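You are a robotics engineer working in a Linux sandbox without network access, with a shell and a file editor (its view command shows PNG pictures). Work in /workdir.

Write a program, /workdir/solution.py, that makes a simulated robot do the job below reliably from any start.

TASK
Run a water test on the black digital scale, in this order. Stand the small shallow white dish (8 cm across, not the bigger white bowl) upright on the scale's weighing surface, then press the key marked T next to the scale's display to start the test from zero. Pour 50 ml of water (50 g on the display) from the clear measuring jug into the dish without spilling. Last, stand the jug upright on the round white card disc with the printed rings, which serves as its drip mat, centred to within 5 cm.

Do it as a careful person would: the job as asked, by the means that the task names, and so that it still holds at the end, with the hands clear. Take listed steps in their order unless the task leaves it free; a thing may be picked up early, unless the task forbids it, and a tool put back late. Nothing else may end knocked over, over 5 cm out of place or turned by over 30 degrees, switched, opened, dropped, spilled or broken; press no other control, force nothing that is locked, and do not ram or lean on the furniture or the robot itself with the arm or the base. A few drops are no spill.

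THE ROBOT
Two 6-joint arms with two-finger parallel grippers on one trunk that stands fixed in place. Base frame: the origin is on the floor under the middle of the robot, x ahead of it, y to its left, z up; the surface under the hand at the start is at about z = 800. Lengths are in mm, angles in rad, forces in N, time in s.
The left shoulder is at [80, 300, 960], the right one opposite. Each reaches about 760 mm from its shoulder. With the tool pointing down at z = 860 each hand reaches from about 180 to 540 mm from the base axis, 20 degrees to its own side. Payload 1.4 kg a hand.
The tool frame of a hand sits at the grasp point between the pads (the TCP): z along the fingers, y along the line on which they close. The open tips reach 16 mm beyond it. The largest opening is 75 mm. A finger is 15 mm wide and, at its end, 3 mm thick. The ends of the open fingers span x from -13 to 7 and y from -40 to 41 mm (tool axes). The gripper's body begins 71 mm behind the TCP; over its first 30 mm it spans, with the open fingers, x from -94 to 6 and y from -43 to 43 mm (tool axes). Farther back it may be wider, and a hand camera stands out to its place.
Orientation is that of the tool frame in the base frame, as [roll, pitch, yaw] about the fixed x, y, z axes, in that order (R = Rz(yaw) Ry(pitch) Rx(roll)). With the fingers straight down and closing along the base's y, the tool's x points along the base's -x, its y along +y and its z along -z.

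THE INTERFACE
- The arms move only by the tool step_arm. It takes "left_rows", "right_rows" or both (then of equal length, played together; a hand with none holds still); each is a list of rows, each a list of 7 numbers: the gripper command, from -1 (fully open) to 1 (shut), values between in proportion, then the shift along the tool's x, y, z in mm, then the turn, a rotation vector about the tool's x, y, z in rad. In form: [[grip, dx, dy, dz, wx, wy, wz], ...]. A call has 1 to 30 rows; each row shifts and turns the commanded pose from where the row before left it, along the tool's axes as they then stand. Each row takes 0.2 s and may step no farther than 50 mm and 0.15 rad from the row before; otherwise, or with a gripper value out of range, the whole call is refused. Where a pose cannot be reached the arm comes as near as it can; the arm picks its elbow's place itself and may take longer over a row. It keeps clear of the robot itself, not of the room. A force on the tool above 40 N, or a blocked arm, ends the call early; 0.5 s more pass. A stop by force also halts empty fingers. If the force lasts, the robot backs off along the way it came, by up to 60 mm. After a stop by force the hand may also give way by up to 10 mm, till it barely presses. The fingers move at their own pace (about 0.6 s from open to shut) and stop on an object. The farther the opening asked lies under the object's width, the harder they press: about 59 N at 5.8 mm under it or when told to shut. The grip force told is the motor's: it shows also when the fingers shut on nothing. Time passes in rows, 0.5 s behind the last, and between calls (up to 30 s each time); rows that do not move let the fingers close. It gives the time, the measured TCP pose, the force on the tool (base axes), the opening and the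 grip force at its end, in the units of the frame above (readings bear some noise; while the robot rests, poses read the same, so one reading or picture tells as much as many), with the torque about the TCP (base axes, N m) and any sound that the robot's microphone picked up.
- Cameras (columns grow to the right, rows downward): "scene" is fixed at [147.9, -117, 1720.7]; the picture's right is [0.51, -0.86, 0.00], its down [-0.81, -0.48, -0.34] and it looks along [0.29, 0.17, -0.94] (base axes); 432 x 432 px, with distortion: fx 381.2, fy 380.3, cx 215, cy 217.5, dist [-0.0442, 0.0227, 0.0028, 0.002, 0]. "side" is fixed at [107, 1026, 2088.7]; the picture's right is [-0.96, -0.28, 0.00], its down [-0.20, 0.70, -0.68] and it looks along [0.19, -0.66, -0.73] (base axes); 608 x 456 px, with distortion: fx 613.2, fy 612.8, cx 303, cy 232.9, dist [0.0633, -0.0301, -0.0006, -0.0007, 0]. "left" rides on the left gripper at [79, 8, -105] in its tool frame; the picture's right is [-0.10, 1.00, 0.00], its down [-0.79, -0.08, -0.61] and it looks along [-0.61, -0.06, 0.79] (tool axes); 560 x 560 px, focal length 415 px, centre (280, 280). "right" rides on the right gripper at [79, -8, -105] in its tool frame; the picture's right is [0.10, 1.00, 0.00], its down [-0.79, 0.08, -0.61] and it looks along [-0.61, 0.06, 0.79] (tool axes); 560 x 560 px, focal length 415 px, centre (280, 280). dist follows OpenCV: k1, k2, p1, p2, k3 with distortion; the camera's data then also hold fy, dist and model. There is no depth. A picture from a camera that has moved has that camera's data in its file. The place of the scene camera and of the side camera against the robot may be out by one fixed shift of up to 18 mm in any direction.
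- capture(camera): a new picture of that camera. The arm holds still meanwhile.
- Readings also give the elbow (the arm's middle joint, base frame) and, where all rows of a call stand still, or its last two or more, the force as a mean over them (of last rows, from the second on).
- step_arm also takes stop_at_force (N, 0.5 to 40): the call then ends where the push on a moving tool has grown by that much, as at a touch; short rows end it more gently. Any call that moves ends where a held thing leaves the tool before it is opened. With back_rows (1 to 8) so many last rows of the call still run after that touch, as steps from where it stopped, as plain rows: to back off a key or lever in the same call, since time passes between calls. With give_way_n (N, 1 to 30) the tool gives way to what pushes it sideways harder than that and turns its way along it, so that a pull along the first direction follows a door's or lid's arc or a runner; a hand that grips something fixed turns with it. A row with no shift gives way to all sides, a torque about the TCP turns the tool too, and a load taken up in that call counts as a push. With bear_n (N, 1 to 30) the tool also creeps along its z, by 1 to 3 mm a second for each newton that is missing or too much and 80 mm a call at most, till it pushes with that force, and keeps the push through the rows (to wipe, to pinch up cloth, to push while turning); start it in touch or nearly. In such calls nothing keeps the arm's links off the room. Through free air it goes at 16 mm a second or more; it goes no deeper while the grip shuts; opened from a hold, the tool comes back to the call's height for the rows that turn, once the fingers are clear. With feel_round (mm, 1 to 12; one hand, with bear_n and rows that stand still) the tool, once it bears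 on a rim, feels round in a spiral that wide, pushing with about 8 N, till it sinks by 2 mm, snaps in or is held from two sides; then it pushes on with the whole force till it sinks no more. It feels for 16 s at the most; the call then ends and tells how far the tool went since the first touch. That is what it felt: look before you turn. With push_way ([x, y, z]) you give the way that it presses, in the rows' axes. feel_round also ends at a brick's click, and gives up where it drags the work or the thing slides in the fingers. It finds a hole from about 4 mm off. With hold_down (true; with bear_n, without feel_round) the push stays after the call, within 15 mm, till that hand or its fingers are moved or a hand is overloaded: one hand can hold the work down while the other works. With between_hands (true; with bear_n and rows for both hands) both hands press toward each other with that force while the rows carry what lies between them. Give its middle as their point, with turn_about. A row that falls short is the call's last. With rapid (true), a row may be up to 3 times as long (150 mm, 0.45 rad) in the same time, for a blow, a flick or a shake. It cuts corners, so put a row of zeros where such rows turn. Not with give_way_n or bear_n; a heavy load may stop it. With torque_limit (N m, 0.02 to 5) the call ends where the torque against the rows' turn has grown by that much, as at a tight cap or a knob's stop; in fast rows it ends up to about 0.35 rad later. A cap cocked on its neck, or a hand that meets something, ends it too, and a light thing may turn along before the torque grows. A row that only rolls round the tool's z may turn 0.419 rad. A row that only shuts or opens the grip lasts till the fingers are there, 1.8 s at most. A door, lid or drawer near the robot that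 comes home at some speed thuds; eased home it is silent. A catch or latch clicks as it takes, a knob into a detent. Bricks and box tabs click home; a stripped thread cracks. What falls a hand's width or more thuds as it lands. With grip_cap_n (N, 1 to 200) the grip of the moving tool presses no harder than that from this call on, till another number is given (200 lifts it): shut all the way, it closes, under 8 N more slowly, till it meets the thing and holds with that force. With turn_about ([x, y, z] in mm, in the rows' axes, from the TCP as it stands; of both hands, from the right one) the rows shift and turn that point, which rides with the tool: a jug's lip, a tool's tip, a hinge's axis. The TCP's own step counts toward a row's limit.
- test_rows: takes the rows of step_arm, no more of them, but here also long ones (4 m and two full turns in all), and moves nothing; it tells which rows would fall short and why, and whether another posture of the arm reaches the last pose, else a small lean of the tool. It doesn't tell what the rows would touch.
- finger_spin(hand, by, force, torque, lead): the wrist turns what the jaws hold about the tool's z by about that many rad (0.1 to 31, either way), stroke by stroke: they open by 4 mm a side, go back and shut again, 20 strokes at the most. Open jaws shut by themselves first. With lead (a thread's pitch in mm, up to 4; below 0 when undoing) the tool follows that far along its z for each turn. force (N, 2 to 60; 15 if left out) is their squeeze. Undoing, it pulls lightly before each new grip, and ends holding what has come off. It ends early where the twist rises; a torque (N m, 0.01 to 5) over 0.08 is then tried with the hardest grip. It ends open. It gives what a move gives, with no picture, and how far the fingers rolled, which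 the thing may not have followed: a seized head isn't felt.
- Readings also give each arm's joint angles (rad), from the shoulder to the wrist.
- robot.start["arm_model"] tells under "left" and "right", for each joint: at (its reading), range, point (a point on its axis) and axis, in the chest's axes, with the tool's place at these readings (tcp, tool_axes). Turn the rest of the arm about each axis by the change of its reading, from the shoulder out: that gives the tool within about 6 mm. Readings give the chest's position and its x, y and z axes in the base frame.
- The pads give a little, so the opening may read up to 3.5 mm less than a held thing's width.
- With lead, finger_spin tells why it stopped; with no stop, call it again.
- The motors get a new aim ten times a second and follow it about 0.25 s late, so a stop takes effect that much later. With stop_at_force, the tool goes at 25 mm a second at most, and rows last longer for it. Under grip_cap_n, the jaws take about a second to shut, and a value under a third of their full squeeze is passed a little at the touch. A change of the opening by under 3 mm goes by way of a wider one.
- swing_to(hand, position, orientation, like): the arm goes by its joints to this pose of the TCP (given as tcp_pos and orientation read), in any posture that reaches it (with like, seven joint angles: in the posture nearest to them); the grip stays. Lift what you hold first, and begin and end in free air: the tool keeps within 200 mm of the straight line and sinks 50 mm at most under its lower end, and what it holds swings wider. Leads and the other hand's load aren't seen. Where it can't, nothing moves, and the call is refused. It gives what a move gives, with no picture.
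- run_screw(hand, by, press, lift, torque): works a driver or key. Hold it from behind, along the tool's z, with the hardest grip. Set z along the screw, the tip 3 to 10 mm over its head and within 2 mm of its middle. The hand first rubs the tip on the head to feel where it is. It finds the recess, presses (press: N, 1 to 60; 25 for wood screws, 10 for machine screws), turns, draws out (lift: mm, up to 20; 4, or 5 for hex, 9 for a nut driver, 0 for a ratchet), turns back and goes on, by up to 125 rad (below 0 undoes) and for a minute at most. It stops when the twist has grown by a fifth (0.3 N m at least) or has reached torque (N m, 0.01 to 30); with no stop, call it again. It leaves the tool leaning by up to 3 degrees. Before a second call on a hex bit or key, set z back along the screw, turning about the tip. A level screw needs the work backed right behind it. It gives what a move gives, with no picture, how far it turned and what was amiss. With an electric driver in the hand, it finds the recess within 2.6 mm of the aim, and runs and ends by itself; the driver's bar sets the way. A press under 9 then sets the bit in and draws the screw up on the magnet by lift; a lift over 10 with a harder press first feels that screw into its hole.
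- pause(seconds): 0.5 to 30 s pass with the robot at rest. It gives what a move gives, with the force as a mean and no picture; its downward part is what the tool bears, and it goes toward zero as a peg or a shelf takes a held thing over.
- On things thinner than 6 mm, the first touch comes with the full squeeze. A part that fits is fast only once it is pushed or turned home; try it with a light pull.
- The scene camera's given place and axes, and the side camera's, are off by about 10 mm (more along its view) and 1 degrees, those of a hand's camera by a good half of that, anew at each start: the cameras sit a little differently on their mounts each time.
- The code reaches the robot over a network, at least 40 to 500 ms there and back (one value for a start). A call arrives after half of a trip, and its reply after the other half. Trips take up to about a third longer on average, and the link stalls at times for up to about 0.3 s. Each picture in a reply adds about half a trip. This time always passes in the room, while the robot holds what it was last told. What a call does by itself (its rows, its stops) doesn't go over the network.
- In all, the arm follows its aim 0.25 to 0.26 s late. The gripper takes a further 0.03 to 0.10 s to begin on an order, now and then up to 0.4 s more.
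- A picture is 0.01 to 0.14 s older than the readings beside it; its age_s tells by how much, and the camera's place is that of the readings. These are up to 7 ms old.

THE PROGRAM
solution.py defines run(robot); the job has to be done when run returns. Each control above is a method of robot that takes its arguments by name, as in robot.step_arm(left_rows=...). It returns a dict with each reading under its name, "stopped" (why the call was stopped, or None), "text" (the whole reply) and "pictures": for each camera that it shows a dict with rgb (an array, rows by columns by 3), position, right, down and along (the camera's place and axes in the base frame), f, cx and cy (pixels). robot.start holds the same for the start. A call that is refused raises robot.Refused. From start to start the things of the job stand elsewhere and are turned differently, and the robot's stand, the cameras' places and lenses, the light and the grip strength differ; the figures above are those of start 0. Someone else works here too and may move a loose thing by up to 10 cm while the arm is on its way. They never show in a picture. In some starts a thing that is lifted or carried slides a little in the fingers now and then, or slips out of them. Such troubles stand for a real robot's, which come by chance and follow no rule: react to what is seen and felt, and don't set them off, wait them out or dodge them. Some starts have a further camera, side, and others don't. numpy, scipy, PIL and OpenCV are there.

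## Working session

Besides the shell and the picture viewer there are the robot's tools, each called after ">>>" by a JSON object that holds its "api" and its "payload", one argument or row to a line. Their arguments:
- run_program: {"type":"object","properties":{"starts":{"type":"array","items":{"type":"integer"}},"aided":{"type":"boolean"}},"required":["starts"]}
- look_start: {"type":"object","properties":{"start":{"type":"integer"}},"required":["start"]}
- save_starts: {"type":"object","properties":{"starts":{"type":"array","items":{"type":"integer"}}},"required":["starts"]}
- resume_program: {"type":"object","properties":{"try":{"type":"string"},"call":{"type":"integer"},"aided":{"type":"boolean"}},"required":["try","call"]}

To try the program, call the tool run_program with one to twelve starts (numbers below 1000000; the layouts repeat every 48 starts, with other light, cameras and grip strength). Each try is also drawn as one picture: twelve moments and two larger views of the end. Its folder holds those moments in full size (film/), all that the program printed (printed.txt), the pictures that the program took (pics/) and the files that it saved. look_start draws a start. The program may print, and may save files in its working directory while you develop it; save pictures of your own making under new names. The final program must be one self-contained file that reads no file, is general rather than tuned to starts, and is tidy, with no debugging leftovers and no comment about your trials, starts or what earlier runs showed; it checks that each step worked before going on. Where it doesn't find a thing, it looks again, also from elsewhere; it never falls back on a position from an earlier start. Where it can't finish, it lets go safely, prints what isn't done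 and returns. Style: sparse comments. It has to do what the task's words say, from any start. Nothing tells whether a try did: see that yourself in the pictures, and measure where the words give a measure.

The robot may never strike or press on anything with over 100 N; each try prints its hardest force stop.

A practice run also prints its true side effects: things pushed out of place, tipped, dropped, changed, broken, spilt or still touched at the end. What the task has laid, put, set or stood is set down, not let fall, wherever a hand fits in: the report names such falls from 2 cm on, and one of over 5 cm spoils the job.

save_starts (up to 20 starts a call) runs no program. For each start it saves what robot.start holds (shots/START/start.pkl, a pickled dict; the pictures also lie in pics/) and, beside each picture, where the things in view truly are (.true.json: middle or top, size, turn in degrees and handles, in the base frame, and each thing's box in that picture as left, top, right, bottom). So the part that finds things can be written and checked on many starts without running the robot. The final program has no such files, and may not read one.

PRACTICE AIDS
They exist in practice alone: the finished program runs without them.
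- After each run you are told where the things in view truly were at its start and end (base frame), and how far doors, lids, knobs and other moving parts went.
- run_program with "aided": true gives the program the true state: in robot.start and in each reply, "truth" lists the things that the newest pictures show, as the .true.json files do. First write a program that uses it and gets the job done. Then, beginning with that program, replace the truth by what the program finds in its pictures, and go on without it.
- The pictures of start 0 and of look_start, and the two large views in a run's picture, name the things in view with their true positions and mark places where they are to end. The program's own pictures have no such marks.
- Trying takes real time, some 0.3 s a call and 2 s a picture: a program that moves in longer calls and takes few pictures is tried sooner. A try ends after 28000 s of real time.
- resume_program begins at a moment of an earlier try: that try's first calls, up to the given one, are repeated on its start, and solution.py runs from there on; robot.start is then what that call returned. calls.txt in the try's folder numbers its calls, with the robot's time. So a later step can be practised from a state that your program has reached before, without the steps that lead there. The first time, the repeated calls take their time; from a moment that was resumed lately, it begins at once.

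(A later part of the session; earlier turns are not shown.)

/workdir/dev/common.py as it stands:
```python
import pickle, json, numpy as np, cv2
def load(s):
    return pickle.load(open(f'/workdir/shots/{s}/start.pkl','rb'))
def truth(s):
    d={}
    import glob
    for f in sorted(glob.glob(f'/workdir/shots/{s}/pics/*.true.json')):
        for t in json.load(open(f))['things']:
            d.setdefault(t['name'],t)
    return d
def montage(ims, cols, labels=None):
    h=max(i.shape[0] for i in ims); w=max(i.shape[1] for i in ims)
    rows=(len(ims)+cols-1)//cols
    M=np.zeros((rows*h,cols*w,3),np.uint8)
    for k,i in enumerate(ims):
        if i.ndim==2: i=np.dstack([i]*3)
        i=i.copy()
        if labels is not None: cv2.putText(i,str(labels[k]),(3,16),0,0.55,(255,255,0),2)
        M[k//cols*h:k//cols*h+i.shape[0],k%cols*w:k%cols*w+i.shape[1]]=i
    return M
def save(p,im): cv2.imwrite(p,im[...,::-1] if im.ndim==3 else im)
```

```bash
cd /workdir/dev; cat > lib.py <<'E'
import numpy as np, cv2, pickle, time
from scipy.spatial.transform import Rotation as Rot
np.set_printoptions(suppress=True,precision=3,linewidth=170)
D=np.radians
def Rx(a): c,s=np.cos(a),np.sin(a); return np.array([[1,0,0],[0,c,-s],[0,s,c]])
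def Ry(a): c,s=np.cos(a),np.sin(a); return np.array([[c,0,s],[0,1,0],[-s,0,c]])
def Rz(a): c,s=np.cos(a),np.sin(a); return np.array([[c,-s,0],[s,c,0],[0,0,1]])
def T(R=None,p=(0,0,0)):
    M=np.eye(4)
    if R is not None: M[:3,:3]=R
    M[:3,3]=p; return M
inv=np.linalg.inv
def rv(R): return Rot.from_matrix(R[:3,:3]).as_rotvec()
def expm(w): return Rot.from_rotvec(w).as_matrix()
SIDE={'left':1,'right':-1}
L1=264.;L2=np.hypot(60,245);B2=np.arctan2(-60,245)
LO=np.array([-2.58,-1.535,0.035,-1.535,-1.535,-2.059]);HI=np.array([2.58,2.059,3.054,1.535,1.535,2.059])
def fk(hand,q,all=False):
    F=[T(Rz(q[0]),(60,300*SIDE[hand],960))]
    F.append(F[-1]@T(Ry(q[1]),(20,0,0)))
    F.append(F[-1]@T(Ry(q[2]),(0,0,264)))
    F.append(F[-1]@T(Ry(q[3]),(-60,0,245)))
    F.append(F[-1]@T(Rx(q[4]),(0,0,74)))
    F.append(F[-1]@T(Rz(q[5])))
    F.append(F[-1]@T(None,(44,0,166.3)))
    return F if all else F[-1]
def ik(hand,M):
    R=M[:3,:3];W=M[:3,3]-R@[44,0,166.3]-[60,300*SIDE[hand],960]
    q1=np.arctan2(W[1],W[0]);A=Rz(-q1)@R
    a=np.arcsin(np.clip(-A[1,2],-1,1));pit=np.arctan2(A[0,2],A[2,2]);b=np.arctan2(A[1,0],A[1,1])
    if pit<-0.6: pit+=2*np.pi
    x=np.hypot(W[0],W[1])-20-74*np.sin(pit);z=W[2]-74*np.cos(pit)
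    d=np.hypot(x,z);c=(d*d-L1*L1-L2*L2)/(2*L1*L2)
    e=np.arccos(np.clip(c,-1,1))
    q2=np.arctan2(x,z)-np.arctan2(L2*np.sin(e),L1+L2*np.cos(e));q3=e-B2
    return np.array([q1,q2,q3,pit-q2-q3,a,b]),L1+L2-d
def margin(hand,M):
    q,s=ik(hand,M)
    return min(np.min(q-LO),np.min(HI-q),s/100)
def joints(r,hand):
    j=np.array(r[hand+'_joint angles']);s=-SIDE[hand]
    return np.array([s*j[0],j[1],j[3],j[4],s*(j[5]-np.pi/2),s*j[6]])
def pose(r,hand): return T(Rot.from_euler('xyz',r[hand+'_orientation']).as_matrix(),r[hand+'_tcp_pos'])
def campose(p): return T(np.column_stack([p['right'],p['down'],p['along']]),p['position'])
def tool(p,az,down,roll=0):
    "fingers pointing along azimuth az, `down` below the horizon (degrees)"
    return T(Rz(D(az))@Ry(D(90+down))@Rz(D(roll)),p)
def interp(A,B,t):
    return T(A[:3,:3]@expm(rv(A[:3,:3].T@B[:3,:3])*t),A[:3,3]*(1-t)+B[:3,3]*t)
def diff(A,B):
    return np.r_[B[:3,3]-A[:3,3],np.degrees(rv(B[:3,:3]@A[:3,:3].T))]
class Arm:
    def __init__(s,robot,hand,grip=-1):
        s.robot,s.hand,s.grip=robot,hand,grip;s.r=robot.start;s.cmd=pose(s.r,hand)
    @property
    def at(s): return pose(s.r,s.hand)
    def play(s,path,**kw):
        for i in range(0,len(path),30):
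            rows=[]
            for M in path[i:i+30]:
                d=inv(s.cmd)@M;rows.append([s.grip,*map(float,d[:3,3]),*map(float,rv(d))]);s.cmd=M
            s.r=s.robot.step_arm(**{s.hand+'_rows':rows},**kw)
            if s.r['stopped']:
                print('STOP',s.r['stopped']);s.cmd=s.at;break
        return s.r
    def linepath(s,A,B,mm=30,rad=0.12):
        n=max(1,int(np.ceil(max(np.linalg.norm(B[:3,3]-A[:3,3])/mm,np.linalg.norm(rv(inv(A)@B))/rad))))
        return [interp(A,B,(k+1)/n) for k in range(n)]
    def line(s,*Bs,mm=30,rad=0.12,hold=0,**kw):
        path=[];A=s.cmd
        for B in Bs: path+=s.linepath(A,B,mm,rad);A=B
        return s.play(path+[A]*hold,**kw)
    def jpath(s,A,B,mm=35,rad=0.12):
        qa,qb=ik(s.hand,A)[0],ik(s.hand,B)[0];n=1
        while True:
            P=[fk(s.hand,qa+(qb-qa)*k/n) for k in range(n+1)]
            if all(np.linalg.norm(a[:3,3]-b[:3,3])<mm and np.linalg.norm(rv(inv(a)@b))<rad for a,b in zip(P,P[1:])): return P[1:]
            n+=1
    def go(s,*Bs,mm=35,rad=0.12,hold=0,**kw):
        path=[];A=s.cmd
        for B in Bs:
            if margin(s.hand,B)<0: print('UNREACH',ik(s.hand,B))
            path+=s.jpath(A,B,mm,rad);A=B
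        return s.play(path+[A]*hold,**kw)
    def hold(s,n=3,grip=None,**kw):
        if grip is not None: s.grip=grip
        return s.play([s.cmd]*n,**kw)
    def report(s,tag=''):
        print(tag,'t',s.r['clock'],'at-cmd',diff(s.cmd,s.at),'dq',np.degrees(joints(s.r,s.hand)-ik(s.hand,s.cmd)[0]),'F',s.r[s.hand+'_force'],'gap',s.r[s.hand+'_finger_gap'])
def thing(r,name):
    for t in r.get('truth') or []:
        if t['name']==name: return t
def snap(robot,cam,name):
    r=robot.capture(camera=cam);pickle.dump(r,open(f'{name}.pkl','wb'));return r
E
python3 -c "
from lib import *
from common import *
for s in [0,2,9,39]:
  for h in SIDE:
    st=load(s);q=joints(st,h);print(diff(fk(h,q),pose(st,h)),ik(h,pose(st,h))[0]-q)
    print(inv(pose(st,h))@campose(st['pictures'][h])) if s<3 else 0
"
cat > ../solution.py <<'E'
import sys,os; sys.path.insert(0,'/workdir/dev')
from lib import *
def run(robot):
    print(os.getcwd(),[a for a in dir(robot) if not a.startswith('_')])
    print(robot.start.keys())
    L,R=Arm(robot,'left'),Arm(robot,'right')
    t=time.time()
    r=R.line(T(None,(0,0,150))@R.cmd);print(time.time()-t,r.keys(),r['pictures'].keys());print(r['text']);R.report()
    R.hold();R.report()
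    R.hold();R.report()
    L.line(T(None,(0,0,150))@L.cmd);L.report()
    r=snap(robot,'scene','scene');print(r['text'],r['pictures'].keys())
    L.go(tool((400,60,980),-35,60,0));L.report();snap(robot,'left','l1')
    L.go(tool((480,60,960),-25,80,0));L.report();snap(robot,'left','l2')
    L.go(tool((330,210,960),-20,100,0));L.report();snap(robot,'left','l3')
    R.go(tool((330,-250,1080),10,90,0));R.report();snap(robot,'right','r1')
    R.go(tool((420,-220,1080),10,100,0));R.report();snap(robot,'right','r2')
    R.go(tool((500,-220,1050),10,70,0));R.report();snap(robot,'right','r3')
E
```

```text
[-0.117 -0.163 -0.35  -0.045  0.036 -0.034] [-0.     0.001  0.001 -0.001  0.001  0.   ]
[[  -0.095   -0.787   -0.609   79.439]
 [   0.995   -0.076   -0.058    7.323]
 [  -0.001   -0.612    0.791 -104.4  ]
 [   0.       0.       0.       1.   ]]
[ 0.039 -0.586  0.012 -0.008 -0.021 -0.081] [-0.001 -0.     0.    -0.001  0.     0.   ]
[[   0.1     -0.788   -0.608   79.484]
 [   0.995    0.079    0.061   -7.35 ]
 [  -0.      -0.611    0.792 -106.131]
 [   0.       0.       0.       1.   ]]
[-0.371  0.274 -0.164  0.064  0.027  0.033] [ 0.001 -0.001  0.001 -0.001 -0.001  0.   ]
[[  -0.099   -0.787   -0.61    79.292]
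 [   0.995   -0.077   -0.062    8.175]
 [   0.001   -0.613    0.79  -104.225]
 [   0.       0.       0.       1.   ]]
[ 0.02   0.003 -0.057  0.03  -0.026  0.034] [-0.    -0.     0.001 -0.001 -0.001 -0.001]
[[   0.096   -0.787   -0.61    78.559]
 [   0.995    0.077    0.058   -7.185]
 [   0.001   -0.612    0.791 -106.62 ]
 [   0.       0.       0.       1.   ]]
[-0.258 -0.034 -0.395 -0.046  0.092 -0.034] [0.    0.001 0.    0.    0.001 0.001]
[-0.326  0.505  0.263  0.071 -0.031  0.035] [ 0.001 -0.002  0.003 -0.002 -0.001  0.   ]
[-0.431 -0.147 -0.13  -0.071  0.023  0.092] [ 0.001 -0.     0.001  0.001  0.001 -0.001]
[ 0.325  0.045  0.15   0.032 -0.14  -0.024] [-0.    -0.001  0.    -0.002 -0.001  0.   ]
```

>>> {"api": "run_program", "payload": {
  "starts": [0],
  "aided": true
}}

```text
start 0: the program crashed; ended at 13 s after 12 calls; force stops 0; side effects: none; picture: runs/004_start0/film.png
truly, at the start (base frame, mm): dip dish middle [378.0, 207.0, 815.0], turned 29.0 degrees; kitchen scale pan top [658.0, 40.0, 818.0], turned -90.0 degrees; kitchen scale tare button middle [554.0, -15.0, 819.0], slid to -0.0 (shut 0.0, open 2.0); measuring jug middle [438.0, -217.0, 872.0], turned -68.0 degrees; braiding disc middle [618.0, -185.0, 801.0], turned 141.0 degrees; spray bottle middle [405.0, 525.0, 935.0], turned -180.0 degrees; gift box lid middle [645.0, 255.0, 824.0], turned -86.0 degrees; gift box middle [645.0, 255.0, 815.0], turned -86.0 degrees; sponge middle [515.0, 525.0, 816.0]; spray bottle trigger middle [442.0, 525.0, 1025.0], turned to -0.0 degrees (shut 0.0, open 20.0); silver bangle middle [645.0, 430.0, 804.0], turned -90.0 degrees; steel bench block middle [645.0, -570.0, 810.0], turned -85.0 degrees; eye pin middle [793.0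, -204.0, 801.0], turned -87.0 degrees; bead bowl middle [795.0, -410.0, 826.0], turned -90.0 degrees; resin pendant middle [713.0, 373.0, 803.0], turned -30.0 degrees; eye pin bag middle [818.0, -208.0, 801.0], turned -90.0 degrees
truly, at the end (base frame, mm): dip dish middle [378.0, 207.0, 815.0], turned 29.0 degrees; kitchen scale pan top [658.0, 40.0, 818.0], turned -90.0 degrees; kitchen scale tare button middle [554.0, -15.0, 819.0], slid to -0.0 (shut 0.0, open 2.0); measuring jug middle [438.0, -217.0, 872.0], turned -68.0 degrees; braiding disc middle [618.0, -185.0, 801.0], turned 141.0 degrees; spray bottle middle [405.0, 525.0, 935.0], turned -180.0 degrees; steel bench block middle [645.0, -570.0, 810.0], turned -85.0 degrees; gift box lid middle [645.0, 255.0, 824.0], turned -86.0 degrees; bead bowl middle [795.0, -410.0, 826.0], turned -90.0 degrees; gift box middle [645.0, 255.0, 815.0], turned -86.0 degrees; spray bottle trigger middle [442.0, 525.0, 1025.0], turned to -0.0 degrees (shut 0.0, open 20.0); eye pin bag middle [818.0, -208.0, 801.0], turned -90.0 degrees; crimp bead packet middle [795.0, -146.0, 802.0], turned -90.0 degrees; leather tag middle [762.0, -524.0, 801.0], turned -96.0 degrees; kitchen scale middle [640.0, 40.0, 809.0], turned -90.0 degrees; eye pin bag zip middle [838.0, -210.0, 801.0], turned to -0.0 degrees (shut 0.0, open 80.0)
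truly, parts that move: kitchen scale tare button slides from 0 (shut) to 2 (open) mm: -0 at the start, -0 to -0 on the way, -0 at the end; spray bottle trigger turns from 0 (shut) to 20 (open) degrees: -0 at the start, -0 to -0 on the way, -0 at the end; eye pin bag zip turns from 0 (shut) to 80 (open) degrees: -0 at the start, -0 to -0 on the way, -0 at the end
ght_elbow: [290.0, -300.0, 1118.9]
right hand out of reach, approached as far as the arm can: row 3 (row 3: joint 4 at its end (1 is at the shoulder); short by 22.0 mm and 0.0 rad)
right joints allow a turn about the tool's z of: [2.094, -2.094]
chest position: [0.1, -0.2, 960.0]
chest axes: [[1.0, 0.0, 0.0], [0.0, 1.0, 0.0], [0.0, 0.0, 1.0]]
 t 1.2 at-cmd [ -0.1     0.3   -94.      0.062  -0.687   0.116] dq [  0.074  -3.269  24.455 -21.796  -0.009  -0.007] F [-8.5, 0.3, -1.4] gap 74.9
 t 2.5 at-cmd [  0.      0.4   -93.9     0.062  -0.687   0.116] dq [  0.074  -3.269  24.455 -21.91   -0.009  -0.007] F [-4.6, 0.2, -1.0] gap 74.9
 t 3.8 at-cmd [  0.1     0.4   -93.9     0.062  -0.687   0.116] dq [  0.074  -3.269  24.455 -21.91   -0.009  -0.007] F [-4.7, 0.1, -0.6] gap 74.9
 t 5.5 at-cmd [ -1.7    -0.2   -26.4     0.      0.115   0.   ] dq [ 0.009 -2.324  9.637 -7.177 -0.045 -0.025] F [-3.3, 1.2, -2.0] gap 74.9
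taken dict_keys(['scene'])
 t 8.2 at-cmd [  0.2    -2.6   -28.6     0.193   0.326  -0.116] dq [-0.337  1.148  4.936 -5.741 -0.062 -0.19 ] F [7.5, -3.7, 2.1] gap 74.9
UNREACH (array([-0.517,  1.087,  0.24 ,  1.64 , -0.014, -0.079]), np.float64(-9.321079395651736))
 t 9.9 at-cmd [ -2.025  -0.777 -22.267  -0.237  -0.424  -0.594] dq [ -0.186 -10.677  26.117 -15.991  -0.015   0.355] F [-8.4, 4.1, -2.9] gap 74.9
 t 12.5 at-cmd [  1.9     0.1   -26.6     0.378  -0.048  -0.096] dq [-0.041  1.204  4.463 -5.558 -0.368 -0.026] F [5.1, -2.5, 1.1] gap 74.9
UNREACH (array([0.182, 0.267, 1.112, 1.763, 0.   , 0.007]), np.float64(48.29594514129184))
Traceback (most recent call last):
  File "solution.py", line 16, in run
    R.go(tool((330,-250,1080),10,90,0));R.report();snap(robot,'right','r1')
    ~~~~^^^^^^^^^^^^^^^^^^^^^^^^^^^^^^^
  File "/workdir/dev/lib.py", line 84, in go
    return s.play(path+[A]*hold,**kw)
           ~~~~~~^^^^^^^^^^^^^^^^^^^^
  File "/workdir/dev/lib.py", line 62, in play
    s.r=s.robot.step_arm(**{s.hand+'_rows':rows},**kw)
        ~~~~~~~~~~~~~~~~^^^^^^^^^^^^^^^^^^^^^^^^^^^^^^
Refused: row 1 steps farther than a row can; nothing moved
```

```bash
cd /workdir; ls runs/004_start0 runs/004_start0/*/; head -c 2500 runs/004_start0/printed.txt; cat runs/004_start0/calls.txt
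```

```text
runs/004_start0:
calls.txt
film
film.png
l1.pkl
l2.pkl
l3.pkl
pics
printed.txt
scene.pkl
solution.py

runs/004_start0/film/:
00_0s.png
01_0s.png
02_6s.png
03_6s.png
04_6s.png
05_6s.png
06_6s.png
07_12s.png
08_12s.png
09_12s.png
10_13s.png
11_13s.png

runs/004_start0/pics/:
000_left.json
000_left.png
000_right.json
000_right.png
000_scene.json
000_scene.png
000_side.json
000_side.png
006_scene.json
006_scene.png
008_left.json
008_left.png
010_left.json
010_left.png
013_left.json
013_left.png
/workdir/runs/004_start0 ['Refused', 'start']
dict_keys(['stopped', 'text', 'clock', 'left_tcp_pos', 'left_orientation', 'left_force', 'left_ft_torque', 'left_finger_gap', 'left_grasp_force', 'left_joint angles', 'left_elbow', 'right_tcp_pos', 'right_orientation', 'right_force', 'right_ft_torque', 'right_finger_gap', 'right_grasp_force', 'right_joint angles', 'right_elbow', 'chest position', 'chest axes', 'truth', 'pictures', 'arm_model'])
0.9998388290405273 dict_keys(['stopped', 'text', 'clock', 'left_tcp_pos', 'left_orientation', 'left_force', 'left_ft_torque', 'left_finger_gap', 'left_grasp_force', 'left_joint angles', 'left_elbow', 'right_tcp_pos', 'right_orientation', 'right_force', 'right_ft_torque', 'right_finger_gap', 'right_grasp_force', 'right_joint angles', 'right_elbow', 'right hand out of reach, approached as far as the arm can', "right joints allow a turn about the tool's z of", 'chest position', 'chest axes', 'truth', 'pictures']) dict_keys([])
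clock: 1.2
left_tcp_pos: [396.7, 299.7, 884.1]
left_orientation: [-3.134, -0.002, 3.138]
left_force: [0.5, 0.3, -0.1]
left_ft_torque: [-0.02, 0.02, 0.0]
left_finger_gap: 74.9
left_grasp_force: 0.1
left_joint angles: [-0.002, 0.468, 0.0, 1.628, 1.047, 1.564, -0.005]
left_elbow: [199.0, 300.0, 1196.0]
right_tcp_pos: [497.8, -298.5, 933.9]
right_orientation: [3.134, 0.023, -3.134]
right_force: [-8.5, 0.3, -1.4]
right_ft_torque: [-0.02, -0.05, -0.02]
right_finger_gap: 74.9
right_grasp_force: 0.1
right_joint angles: [0.002, 0.922, 0.0, 0.667, 1.531, 1.564, -0.005]
right_elbow: [290.0, -300.0, 1118.9]
right hand out of reach, approached as far as the arm can: row 3 (row 3: joint 4 at its end (1 is at the shoulder); short by 22.0 mm and 0.0 rad)
right joints allow a turn about the tool's z of: [2.094, -2.094]
chest position: [0.1, -0.2, 960.0]
chest axes: [[1.0, 0.0, 0.0], [0.0, 1.0, 0.0], [0.0, 0.0, 1.0]]
 t 1.2 at-cmd [ -0.1     0.3   -94.      0.062  -0.687   0.116] dq [  0.074  -3.269  24.455 -21.796  -0.009  -0.007] F [-8.5, 0.3, -1.4] gap 74.9
 t 2.5 at-cmd [  0.      0.4   -93.9     0.062  -0.687   0.116] dq [  0.074  -3.269  24.455 -21.91   -0.009  -0.007] F [-4.6, 0.2, -1.0] gap 74.9
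 t 3.8 at-cmd [  0.1     0.4   -93.9     0.062  -0.687   0.116] dq [  0.074  -3.269  24.455 -21.91   -0.009  -0.007] F [-4.7, 0.1, -0.6] gap 74.9
 t 5.5 at-cmd [ -1.7    -0.2   -26.4     0.      0.115   0.   ] dq [ 0.009 -2.324  9.637 -7.177 -0.045 -0.025] F [-3.3, 1.2, -2.0] gap 74.9
taken dict_keys(['scene'])
 t 8.2 a1 1.2 s step_arm
2 2.5 s step_arm
3 3.8 s step_arm
4 5.5 s step_arm
5 5.7 s capture
6 8.2 s step_arm
7 8.3 s capture
8 9.9 s step_arm
9 10.1 s capture
10 12.5 s step_arm
11 12.7 s capture
```

```bash
cd /workdir/dev; cat > mont.py <<'E'
import sys,glob,os
from common import *
# usage: mont.py cols size files...
cols=int(sys.argv[1]);size=int(sys.argv[2]);fs=sys.argv[3:]
ims=[]
for f in fs:
    im=cv2.imread(f)[...,::-1];k=size/max(im.shape[:2])
    ims.append(cv2.resize(im,None,fx=k,fy=k,interpolation=cv2.INTER_AREA if k<1 else cv2.INTER_CUBIC))
save('/workdir/dev/m.png',montage(ims,cols,[os.path.basename(f)[:-4] for f in fs]))
E
python3 mont.py 3 560 ../runs/004_start0/pics/0{08,10,13}_left.png
```

```text
(no output)
```

View /workdir/dev/m.png

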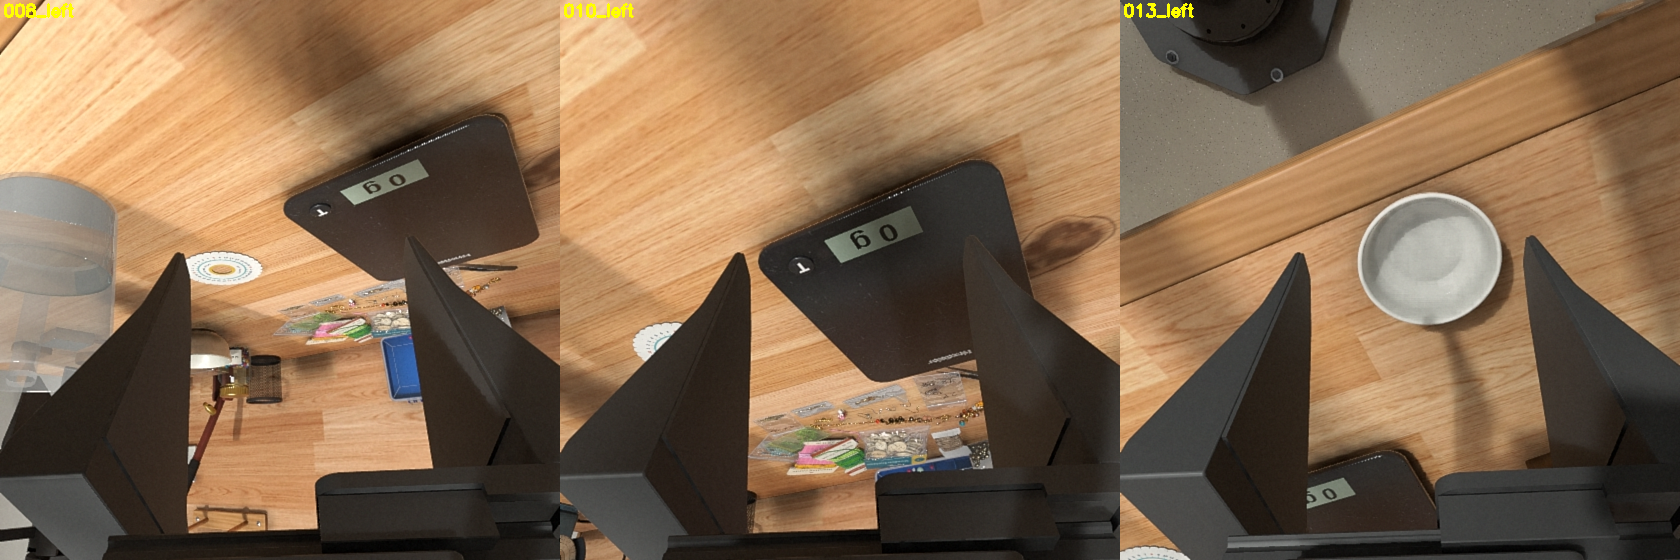

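```bash
cd /workdir/dev; cat >> lib.py <<'E'
def mount(hand):
    s=SIDE[hand]
    R=np.column_stack([[-0.0985*s,0.9951,0],[-0.7875,-0.078*s,-0.6115],[-0.6085,-0.0602*s,0.7913]])
    return T(Rot.from_matrix(R).as_matrix(),(79,7.8*s,-105.2))
def lookpose(hand,target,dist,az,down,roll=0,pix=(280,200)):
    "tool pose with given orientation that puts target at pixel pix at distance dist"
    M=tool((0,0,0),az,down,roll);C=M@mount(hand)
    v=np.array([(pix[0]-280)/415.2,(pix[1]-280)/415.2,1]);v/=np.linalg.norm(v)
    M[:3,3]=np.array(target)-C[:3,:3]@v*dist-C[:3,3]
    return M
E
cat > ../solution.py <<'E'
import sys,os; sys.path.insert(0,'/workdir/dev')
from lib import *
def plan():
    rng=np.random.default_rng(1);out={'left':[],'right':[]}
    for hand in out:
        while len(out[hand])<22:
            M=lookpose(hand,(570,20,818),rng.uniform(230,400),rng.uniform(-70,70),rng.uniform(35,110),rng.uniform(-110,110),(280,170))
            C=M@mount(hand);q=ik(hand,M)[0]
            zmin=1000 if hand=='right' else 890
            if margin(hand,M)>0.08 and M[2,3]>zmin and C[2,3]>zmin+20 and C[2,2]<-0.55 and M[1,3]*SIDE[hand]>-60 and M[1,3]<300: out[hand].append(M)
        out[hand].sort(key=lambda M:ik(hand,M)[0][5])
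    return out
def run(robot):
    L,R=Arm(robot,'left'),Arm(robot,'right')
    P=plan()
    R.line(T(None,(0,-40,40))@R.cmd);R.report()
    R.go(tool((480,-380,1050),-10,55,0));R.report()
    L.line(T(None,(0,0,60))@L.cmd);L.report()
    home=tool((400,280,1050),0,60,0)
    L.go(home)
    for k,M in enumerate(P['left']):
        L.go(M);L.report(k);snap(robot,'left',f'l{k:02d}')
    L.go(home)
    for k,M in enumerate(P['right']):
        R.go(M);R.report(k);snap(robot,'right',f'r{k:02d}')
E
cd ..; python3 -c "
import solution
from lib import *
P=solution.plan()
for h in P:
  for M in P[h]: print(h,M[:3,3],np.degrees(ik(h,M)[0]))
"
```

```text
left [ 431.843   12.395 1014.779] [-34.28   16.644  84.176  50.143  -5.322 -95.159]
left [ 399.787   49.94  1029.953] [-28.71    2.101 101.749  40.632   4.221 -88.011]
left [484.889  43.148 939.332] [-24.592  23.447  94.394  29.067   4.61  -81.472]
left [465.041  64.435 938.609] [-20.431  15.253 111.334  13.275  12.918 -79.542]
left [504.06   54.711 941.624] [-20.275  33.384  76.648  43.74   12.666 -67.8  ]
left [460.186  79.691 999.591] [-34.548  31.694  61.019  65.715 -10.228  21.63 ]
left [495.339  44.726 955.514] [-39.817  42.446  56.956  59.947 -18.991  43.373]
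left [492.739  63.623 923.68 ] [-37.323  25.652  95.497  23.368 -13.373  57.094]
left [523.573  98.061 964.924] [-26.053  37.53   59.772  60.205   5.629  61.535]
left [441.546  97.809 994.416] [-40.397   9.792 102.115  33.437 -19.834  62.957]
left [ 458.027   90.433 1019.47 ] [-39.853  15.281  88.653  45.942 -19.092  73.106]
left [ 512.102   98.25  1038.1  ] [-31.066  38.813  42.615  78.209  -6.15   77.246]
left [ 484.176  147.903 1003.773] [-23.304  11.016  94.456  41.114   5.147  79.13 ]
left [ 481.032  100.185 1010.797] [-34.528  15.425  89.922  42.816 -10.726  85.151]
left [492.609  81.378 941.125] [-35.     16.916 108.765  14.414  -8.848  90.68 ]
left [525.345  90.996 992.486] [-29.505  29.723  69.916  55.053  -1.181  94.51 ]
left [554.389  85.664 950.344] [-24.68   43.562  53.592  63.272  10.864  95.472]
left [543.594  99.676 987.806] [-25.386  37.231  56.814  64.293   5.926  96.16 ]
left [ 536.741  103.587 1007.949] [-25.818  29.902  66.058  59.269   3.873 106.67 ]
left [ 489.918  169.95  1001.071] [-16.463   2.53  111.351  25.884  15.051 108.479]
left [527.668  87.471 977.982] [-28.499  24.41   83.806  42.566   1.579 111.392]
left [470.601 160.752 981.447] [-19.662  -3.387 128.404   6.629  11.446 111.838]
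right [ 537.647 -138.621 1013.325] [  17.064   25.803   71.03    56.208  -19.272 -101.004]
right [ 474.187  -95.419 1004.562] [ 33.05    6.038 108.147  24.239   3.844 -99.807]
right [ 497.824 -127.952 1030.215] [ 23.918  11.181  90.94   42.745  -7.871 -99.345]
right [ 410.272  -64.683 1019.309] [ 50.626   5.901 107.031  30.163  30.743 -74.701]
right [ 478.198 -102.442 1044.424] [ 32.041  18.912  74.161  57.519   4.194 -74.288]
right [ 488.077  -71.984 1039.573] [ 36.035  30.396  57.678  67.105   9.167 -70.51 ]
right [ 468.698  -96.846 1042.213] [ 33.332  22.216  68.357  62.388   5.802 -60.321]
right [ 465.069  -96.65  1012.717] [ 33.076  16.676  83.825  48.347   4.578 -58.506]
right [ 502.356  -97.52  1020.322] [ 27.467  37.526  46.513  74.046  -4.128 -55.923]
right [ 475.925  -99.911 1031.964] [ 29.38   30.455  55.389  70.88   -0.59  -45.55 ]
right [ 463.444  -35.778 1001.581] [ 37.778  46.533  34.57   79.849  10.154 -11.986]
right [ 456.481  -49.827 1017.498] [35.006 44.061 34.392 82.533  5.64  -8.12 ]
right [ 453.351  -54.538 1021.49 ] [30.225 42.691 35.613 82.78  -2.386  9.369]
right [ 456.215  -45.623 1010.964] [27.883 38.453 46.861 74.311 -6.776 27.137]
right [ 455.231  -40.521 1023.008] [26.393 38.337 45.443 76.223 -9.752 41.209]
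right [ 431.888  -32.004 1033.956] [29.975 30.888 54.779 72.285 -5.053 46.325]
right [ 456.713   25.395 1009.915] [36.136 43.712 38.925 77.331  4.826 77.719]
right [ 424.494  -70.679 1011.264] [ 17.593   6.87  105.741  31.147 -24.555  79.261]
right [ 428.444  -56.557 1009.691] [ 20.712   8.771 102.312  33.128 -19.891  80.649]
right [ 429.887  -34.665 1028.659] [ 25.656  13.776  88.021  46.563 -12.705  81.466]
right [ 455.116   17.622 1025.346] [33.878 31.535 58.873 65.21   0.163 93.346]
right [ 423.225   37.854 1040.857] [40.686 28.081 60.15  66.948  8.198 98.082]
```

>>> {"api": "run_program", "payload": {
  "starts": [0,3],
  "aided": true
}}

```text
start 0: the program ran to its end; ended at 86 s after 93 calls; force stops 0; side effects: none; picture: runs/005_start0/film.png
truly, at the start (base frame, mm): dip dish middle [378.0, 207.0, 815.0], turned 29.0 degrees; kitchen scale pan top [658.0, 40.0, 818.0], turned -90.0 degrees; kitchen scale tare button middle [554.0, -15.0, 819.0], slid to -0.0 (shut 0.0, open 2.0); measuring jug middle [438.0, -217.0, 872.0], turned -68.0 degrees; braiding disc middle [618.0, -185.0, 801.0], turned 141.0 degrees; spray bottle middle [405.0, 525.0, 935.0], turned -180.0 degrees; gift box lid middle [645.0, 255.0, 824.0], turned -86.0 degrees; gift box middle [645.0, 255.0, 815.0], turned -86.0 degrees; sponge middle [515.0, 525.0, 816.0]; spray bottle trigger middle [442.0, 525.0, 1025.0], turned to -0.0 degrees (shut 0.0, open 20.0); silver bangle middle [645.0, 430.0, 804.0], turned -90.0 degrees; steel bench block middle [645.0, -570.0, 810.0], turned -85.0 degrees; eye pin middle [793.0, -204.0, 801.0], turned -87.0 degrees; bead bowl middle [795.0, -410.0, 826.0], turned -90.0 degrees; resin pendant middle [713.0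, 373.0, 803.0], turned -30.0 degrees; eye pin bag middle [818.0, -208.0, 801.0], turned -90.0 degrees
truly, at the end (base frame, mm): dip dish middle [378.0, 207.0, 815.0], turned 29.0 degrees; kitchen scale pan top [658.0, 40.0, 818.0], turned -90.0 degrees; kitchen scale tare button middle [554.0, -15.0, 819.0], slid to -0.0 (shut 0.0, open 2.0); measuring jug middle [438.0, -217.0, 872.0], turned -68.0 degrees; braiding disc middle [618.0, -185.0, 801.0], turned 141.0 degrees; spray bottle trigger middle [442.0, 525.0, 1025.0], turned to -0.0 degrees (shut 0.0, open 20.0); spray bottle middle [405.0, 525.0, 935.0], turned -180.0 degrees; kitchen scale middle [640.0, 40.0, 809.0], turned -90.0 degrees; gift box lid middle [645.0, 255.0, 824.0], turned -86.0 degrees; gift box middle [645.0, 255.0, 815.0], turned -86.0 degrees; sponge middle [515.0, 525.0, 816.0]; silver bangle middle [645.0, 430.0, 804.0], turned -90.0 degrees; resin pendant middle [713.0, 373.0, 803.0], turned -30.0 degrees; copper wire reel middle [740.0, 285.0, 810.0], turned -90.0 degrees; silver ring middle [715.0, 430.0, 803.0], turned -90.0 degrees
truly, parts that move: kitchen scale tare button slides from 0 (shut) to 2 (open) mm: -0 at the start, -0 to -0 on the way, -0 at the end; spray bottle trigger turns from 0 (shut) to 20 (open) degrees: -0 at the start, -0 to -0 on the way, -0 at the end; tweezer leg turns from 0 (shut) to 8 (open) degrees: -0 at the start, -0 to -0 on the way, -0 at the end
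48 -0.422 -0.185] F [1.1, 0.9, 0.3] gap 74.9
4 t 60.6 at-cmd [-0.298 -0.258  1.776 -0.23  -0.375  0.219] dq [ 0.159 -0.291  0.266 -0.109  0.287 -0.196] F [0.1, 1.9, 0.9] gap 74.9
5 t 62.0 at-cmd [-2.177 -1.416  1.127  0.439 -0.037  0.31 ] dq [-0.11  -1.118  1.394 -0.585 -0.446 -0.308] F [-8.1, -5.6, -6.3] gap 74.9
6 t 63.3 at-cmd [ 0.302  0.346 -2.613 -0.69   0.452  0.404] dq [ 0.071  0.702 -0.461  0.638  0.111 -0.47 ] F [5.7, 4.7, 3.1] gap 74.9
7 t 64.4 at-cmd [-0.269  0.95  -3.617 -0.746  0.352  0.061] dq [ 0.327  0.627 -0.116  0.24   0.533 -0.107] F [6.4, 5.2, 2.6] gap 74.9
8 t 65.9 at-cmd [-1.056 -0.78   3.078 -0.169 -0.321  0.396] dq [ 0.035 -0.513  0.183  0.037  0.129 -0.399] F [-9.9, -5.5, -5.8] gap 74.9
9 t 67.2 at-cmd [ 0.475 -0.189 -3.864  0.037  0.541  0.058] dq [-0.159  0.37   0.188 -0.062 -0.315 -0.058] F [9.9, 4.2, 4.3] gap 74.9
10 t 68.9 at-cmd [ 0.556 -1.122  3.219  0.387 -0.284  0.143] dq [-0.192 -0.524  0.323 -0.265 -0.23  -0.218] F [-8.2, -6.6, -5.1] gap 74.9
11 t 70.3 at-cmd [ 1.219  1.427 -8.098 -0.812  0.776  0.286] dq [ 0.117  1.661 -1.103  0.488  0.158 -0.303] F [3.0, 2.5, -0.1] gap 74.9
12 t 72.3 at-cmd [ 0.849  1.938 -5.69  -0.61   0.371  0.499] dq [ 0.256  1.083 -0.719  0.241  0.163 -0.374] F [-6.5, -3.1, -5.0] gap 74.9
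13 t 73.8 at-cmd [ 0.585  0.323 -5.164 -0.611  0.535  0.302] dq [ 0.135  1.023 -0.738  0.517  0.199 -0.322] F [-3.7, -1.4, -3.2] gap 74.9
14 t 75.3 at-cmd [ 0.569  1.321 -9.108 -0.686  0.53   0.541] dq [ 0.192  0.853  0.451 -0.421  0.253 -0.415] F [-0.1, -0.1, -3.7] gap 74.9
15 t 76.7 at-cmd [ 0.912  0.804 -2.056  0.17   0.1    0.394] dq [-0.067  0.338 -0.004 -0.264 -0.321 -0.431] F [8.4, 4.4, 5.4] gap 74.9
16 t 78.4 at-cmd [-0.513 -1.095  2.885  0.364 -0.296  0.356] dq [-0.154 -0.797  0.895 -0.555 -0.345 -0.427] F [-9.7, -7.9, -5.2] gap 74.9
17 t 80.4 at-cmd [ 2.106  0.979 -2.664 -0.415 -0.042  0.059] dq [ 0.226  0.636 -0.316 -0.15   0.33  -0.25 ] F [5.5, 1.6, 1.5] gap 74.9
18 t 81.5 at-cmd [-0.144 -1.043  1.409  0.376 -0.465  0.111] dq [-0.2   -0.463  0.592 -0.641 -0.438 -0.149] F [-4.8, -2.0, -1.8] gap 74.9
19 t 83.0 at-cmd [ 0.213 -0.535  1.241  0.296 -0.312  0.421] dq [-0.16  -0.197  0.158 -0.268 -0.404 -0.45 ] F [-7.2, -2.8, -3.5] gap 74.9
20 t 84.3 at-cmd [-1.416 -0.422  4.154  0.394 -0.268  0.351] dq [-0.073 -0.538  0.141 -0.008 -0.381 -0.355] F [-6.9, -5.8, -6.0] gap 74.9
21 t 85.7 at-cmd [ 1.975  3.246 -4.357 -0.015  0.274  0.587] dq [-0.006  0.911 -0.448 -0.371 -0.508 -0.392] F [6.0, 4.0, 3.8] gap 74.9

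start 3: the program ran to its end; ended at 90 s after 93 calls; force stops 0; side effects: none; picture: runs/005_start3/film.png
truly, at the start (base frame, mm): dip dish middle [462.0, 248.0, 815.0], turned -167.0 degrees; kitchen scale pan top [608.0, 40.0, 818.0], turned -90.0 degrees; kitchen scale tare button middle [504.0, -15.0, 819.0], slid to -0.0 (shut 0.0, open 2.0); measuring jug middle [356.0, -132.0, 872.0], turned -98.0 degrees; braiding disc middle [496.0, -250.0, 801.0], turned -31.0 degrees; gift box lid middle [595.0, 255.0, 824.0], turned -86.0 degrees; gift box middle [595.0, 255.0, 815.0], turned -86.0 degrees; spray bottle middle [355.0, 525.0, 935.0], turned -180.0 degrees; sponge middle [465.0, 525.0, 816.0]; spray bottle trigger middle [392.0, 525.0, 1025.0], turned to -0.0 degrees (shut 0.0, open 20.0); resin pendant middle [663.0, 373.0, 803.0], turned -30.0 degrees; copper wire reel middle [690.0, 285.0, 810.0], turned -90.0 degrees; silver ring middle [665.0, 430.0, 803.0], turned -90.0 degrees; kitchen scale middle [590.0, 40.0, 809.0], turned -90.0 degrees; steel bench block middle [595.0, -570.0, 810.0], turned -85.0 degrees; bead bowl middle [745.0, -410.0, 826.0], turned -90.0 degrees
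truly, at the end (base frame, mm): dip dish middle [462.0, 248.0, 815.0], turned -167.0 degrees; kitchen scale pan top [608.0, 40.0, 818.0], turned -90.0 degrees; kitchen scale tare button middle [504.0, -15.0, 819.0], slid to -0.0 (shut 0.0, open 2.0); measuring jug middle [356.0, -132.0, 872.0], turned -98.0 degrees; braiding disc middle [496.0, -250.0, 801.0], turned -31.0 degrees; spray bottle trigger middle [392.0, 525.0, 1025.0], turned to -0.0 degrees (shut 0.0, open 20.0); kitchen scale middle [590.0, 40.0, 809.0], turned -90.0 degrees; spray bottle middle [355.0, 525.0, 935.0], turned -180.0 degrees; gift box lid middle [595.0, 255.0, 824.0], turned -86.0 degrees; gift box middle [595.0, 255.0, 815.0], turned -86.0 degrees; sponge middle [465.0, 525.0, 816.0]; silver bangle middle [595.0, 430.0, 804.0], turned -90.0 degrees; resin pendant middle [663.0, 373.0, 803.0], turned -30.0 degrees; copper wire reel middle [690.0, 285.0, 810.0], turned -90.0 degrees; silver ring middle [665.0, 430.0, 803.0], turned -90.0 degrees; crimp tube packet middle [753.0, -68.0, 804.0], turned -90.0 degrees
truly, parts that move: kitchen scale tare button slides from 0 (shut) to 2 (open) mm: -0 at the start, -0 to -0 on the way, -0 at the end; spray bottle trigger turns from 0 (shut) to 20 (open) degrees: -0 at the start, -0 to -0 on the way, -0 at the end; tweezer leg turns from 0 (shut) to 8 (open) degrees: -0 at the start, -0 to -0 on the way, -0 at the end; eye pin bag zip turns from 0 (shut) to 80 (open) degrees: -0 at the start, -0 to -0 on the way, -0 at the end; amber bracelet second link turns from 0 (shut) to 100 (open) degrees: -0 at the start, -0 to -0 on the way, -0 at the end; earring hook turns from 0 (shut) to 80 (open) degrees: 0 at the start, 0 to 0 on the way,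 0 at the end
18  0.662 -0.364 -0.185] F [3.9, 4.9, 2.3] gap 75.0
4 t 62.9 at-cmd [-2.298  0.842  2.076 -0.055 -0.561  0.26 ] dq [ 0.331 -0.692  0.839 -0.395  0.287 -0.024] F [-6.4, -3.8, -3.5] gap 75.0
5 t 64.2 at-cmd [-2.977  1.184  1.127  0.08  -0.25   0.253] dq [ 0.348 -0.774  1.05  -0.528  0.127  0.036] F [-6.2, -6.1, -4.0] gap 75.0
6 t 65.6 at-cmd [-0.498  2.646 -2.413 -0.795  0.331  0.215] dq [ 0.472  0.76  -0.748  0.638  0.569  0.046] F [7.1, 5.3, 4.8] gap 75.0
7 t 66.8 at-cmd [-0.369  3.55  -2.717 -0.699  0.522  0.211] dq [ 0.499  1.028 -0.918  0.755  0.418  0.179] F [7.6, 5.6, 3.2] gap 75.0
8 t 68.5 at-cmd [-1.456  0.62   3.478  0.035 -0.776  0.503] dq [ 0.207 -1.143  1.272 -0.822  0.244 -0.399] F [2.3, 3.1, 2.3] gap 75.0
9 t 69.9 at-cmd [ 1.175 -1.289 -4.264 -0.119  0.632  0.188] dq [-0.273  0.542  0.016  0.109 -0.315 -0.344] F [10.2, 4.1, 5.5] gap 75.0
10 t 71.8 at-cmd [-0.344  0.678  2.619  0.493 -0.158  0.136] dq [ 0.037 -0.352  0.036 -0.036 -0.345 -0.103] F [-5.1, -5.3, -3.9] gap 75.0
11 t 73.2 at-cmd [-0.081  2.327 -5.298 -0.692 -0.063  0.529] dq [ 0.518  0.057  1.189 -0.944  0.559 -0.303] F [8.1, 6.9, 4.2] gap 75.0
12 t 75.1 at-cmd [ 0.149  1.438 -7.09  -0.905  0.382  0.412] dq [ 0.371  0.51   0.713 -0.389  0.507 -0.259] F [0.9, 1.1, -0.1] gap 75.0
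13 t 76.7 at-cmd [-0.515  1.123 -5.864 -0.833  0.534  0.359] dq [ 0.307  0.852 -0.165  0.288  0.371 -0.265] F [10.4, 6.6, 5.1] gap 75.0
14 t 78.3 at-cmd [ 0.069  2.121 -5.408 -0.663 -0.067  0.506] dq [ 0.421  0.281  0.68  -0.65   0.539 -0.3  ] F [6.2, 2.9, 2.6] gap 75.0
15 t 79.6 at-cmd [ 1.412 -1.196 -4.056 -0.047  0.347  0.223] dq [-0.296  0.338  0.397 -0.378 -0.264 -0.431] F [9.4, 4.3, 5.2] gap 75.0
16 t 81.6 at-cmd [-0.513 -1.095  2.285  0.364 -0.295  0.413] dq [-0.154 -0.912  1.182 -0.726 -0.23  -0.542] F [-8.5, -7.3, -4.7] gap 75.0
17 t 83.7 at-cmd [ 1.006  0.979 -4.664 -0.599  0.168  0.235] dq [ 0.226  0.75  -0.144 -0.15   0.33  -0.365] F [7.2, 2.2, 1.8] gap 75.0
18 t 84.9 at-cmd [-2.044 -1.043  1.009  0.194 -0.25   0.047] dq [-0.028 -0.692  0.706 -0.355 -0.094 -0.034] F [-4.3, -1.6, -1.5] gap 75.0
19 t 86.4 at-cmd [-1.487 -1.435 -0.159  0.038 -0.453  0.027] dq [-0.045 -0.655  1.074 -0.669 -0.003 -0.164] F [-5.8, -3.8, -3.6] gap 75.0
20 t 87.8 at-cmd [-1.116 -0.022  0.954  0.216 -0.642  0.118] dq [ 0.099 -1.053  1.631 -1.211  0.135 -0.069] F [-7.5, -5.4, -5.1] gap 75.0
21 t 89.3 at-cmd [ 1.675  2.246 -5.057 -0.035  0.196  0.189] dq [-0.006  0.51   0.24  -0.772 -0.222 -0.106] F [6.4, 4.9, 3.4] gap 75.0
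```

```bash
cd /workdir/dev; ls ../runs/005_start0/pics/*.png | sed -n '5,48p' | awk 'NR%6==1' | xargs python3 mont.py 4 420
```

```text
(no output)
```

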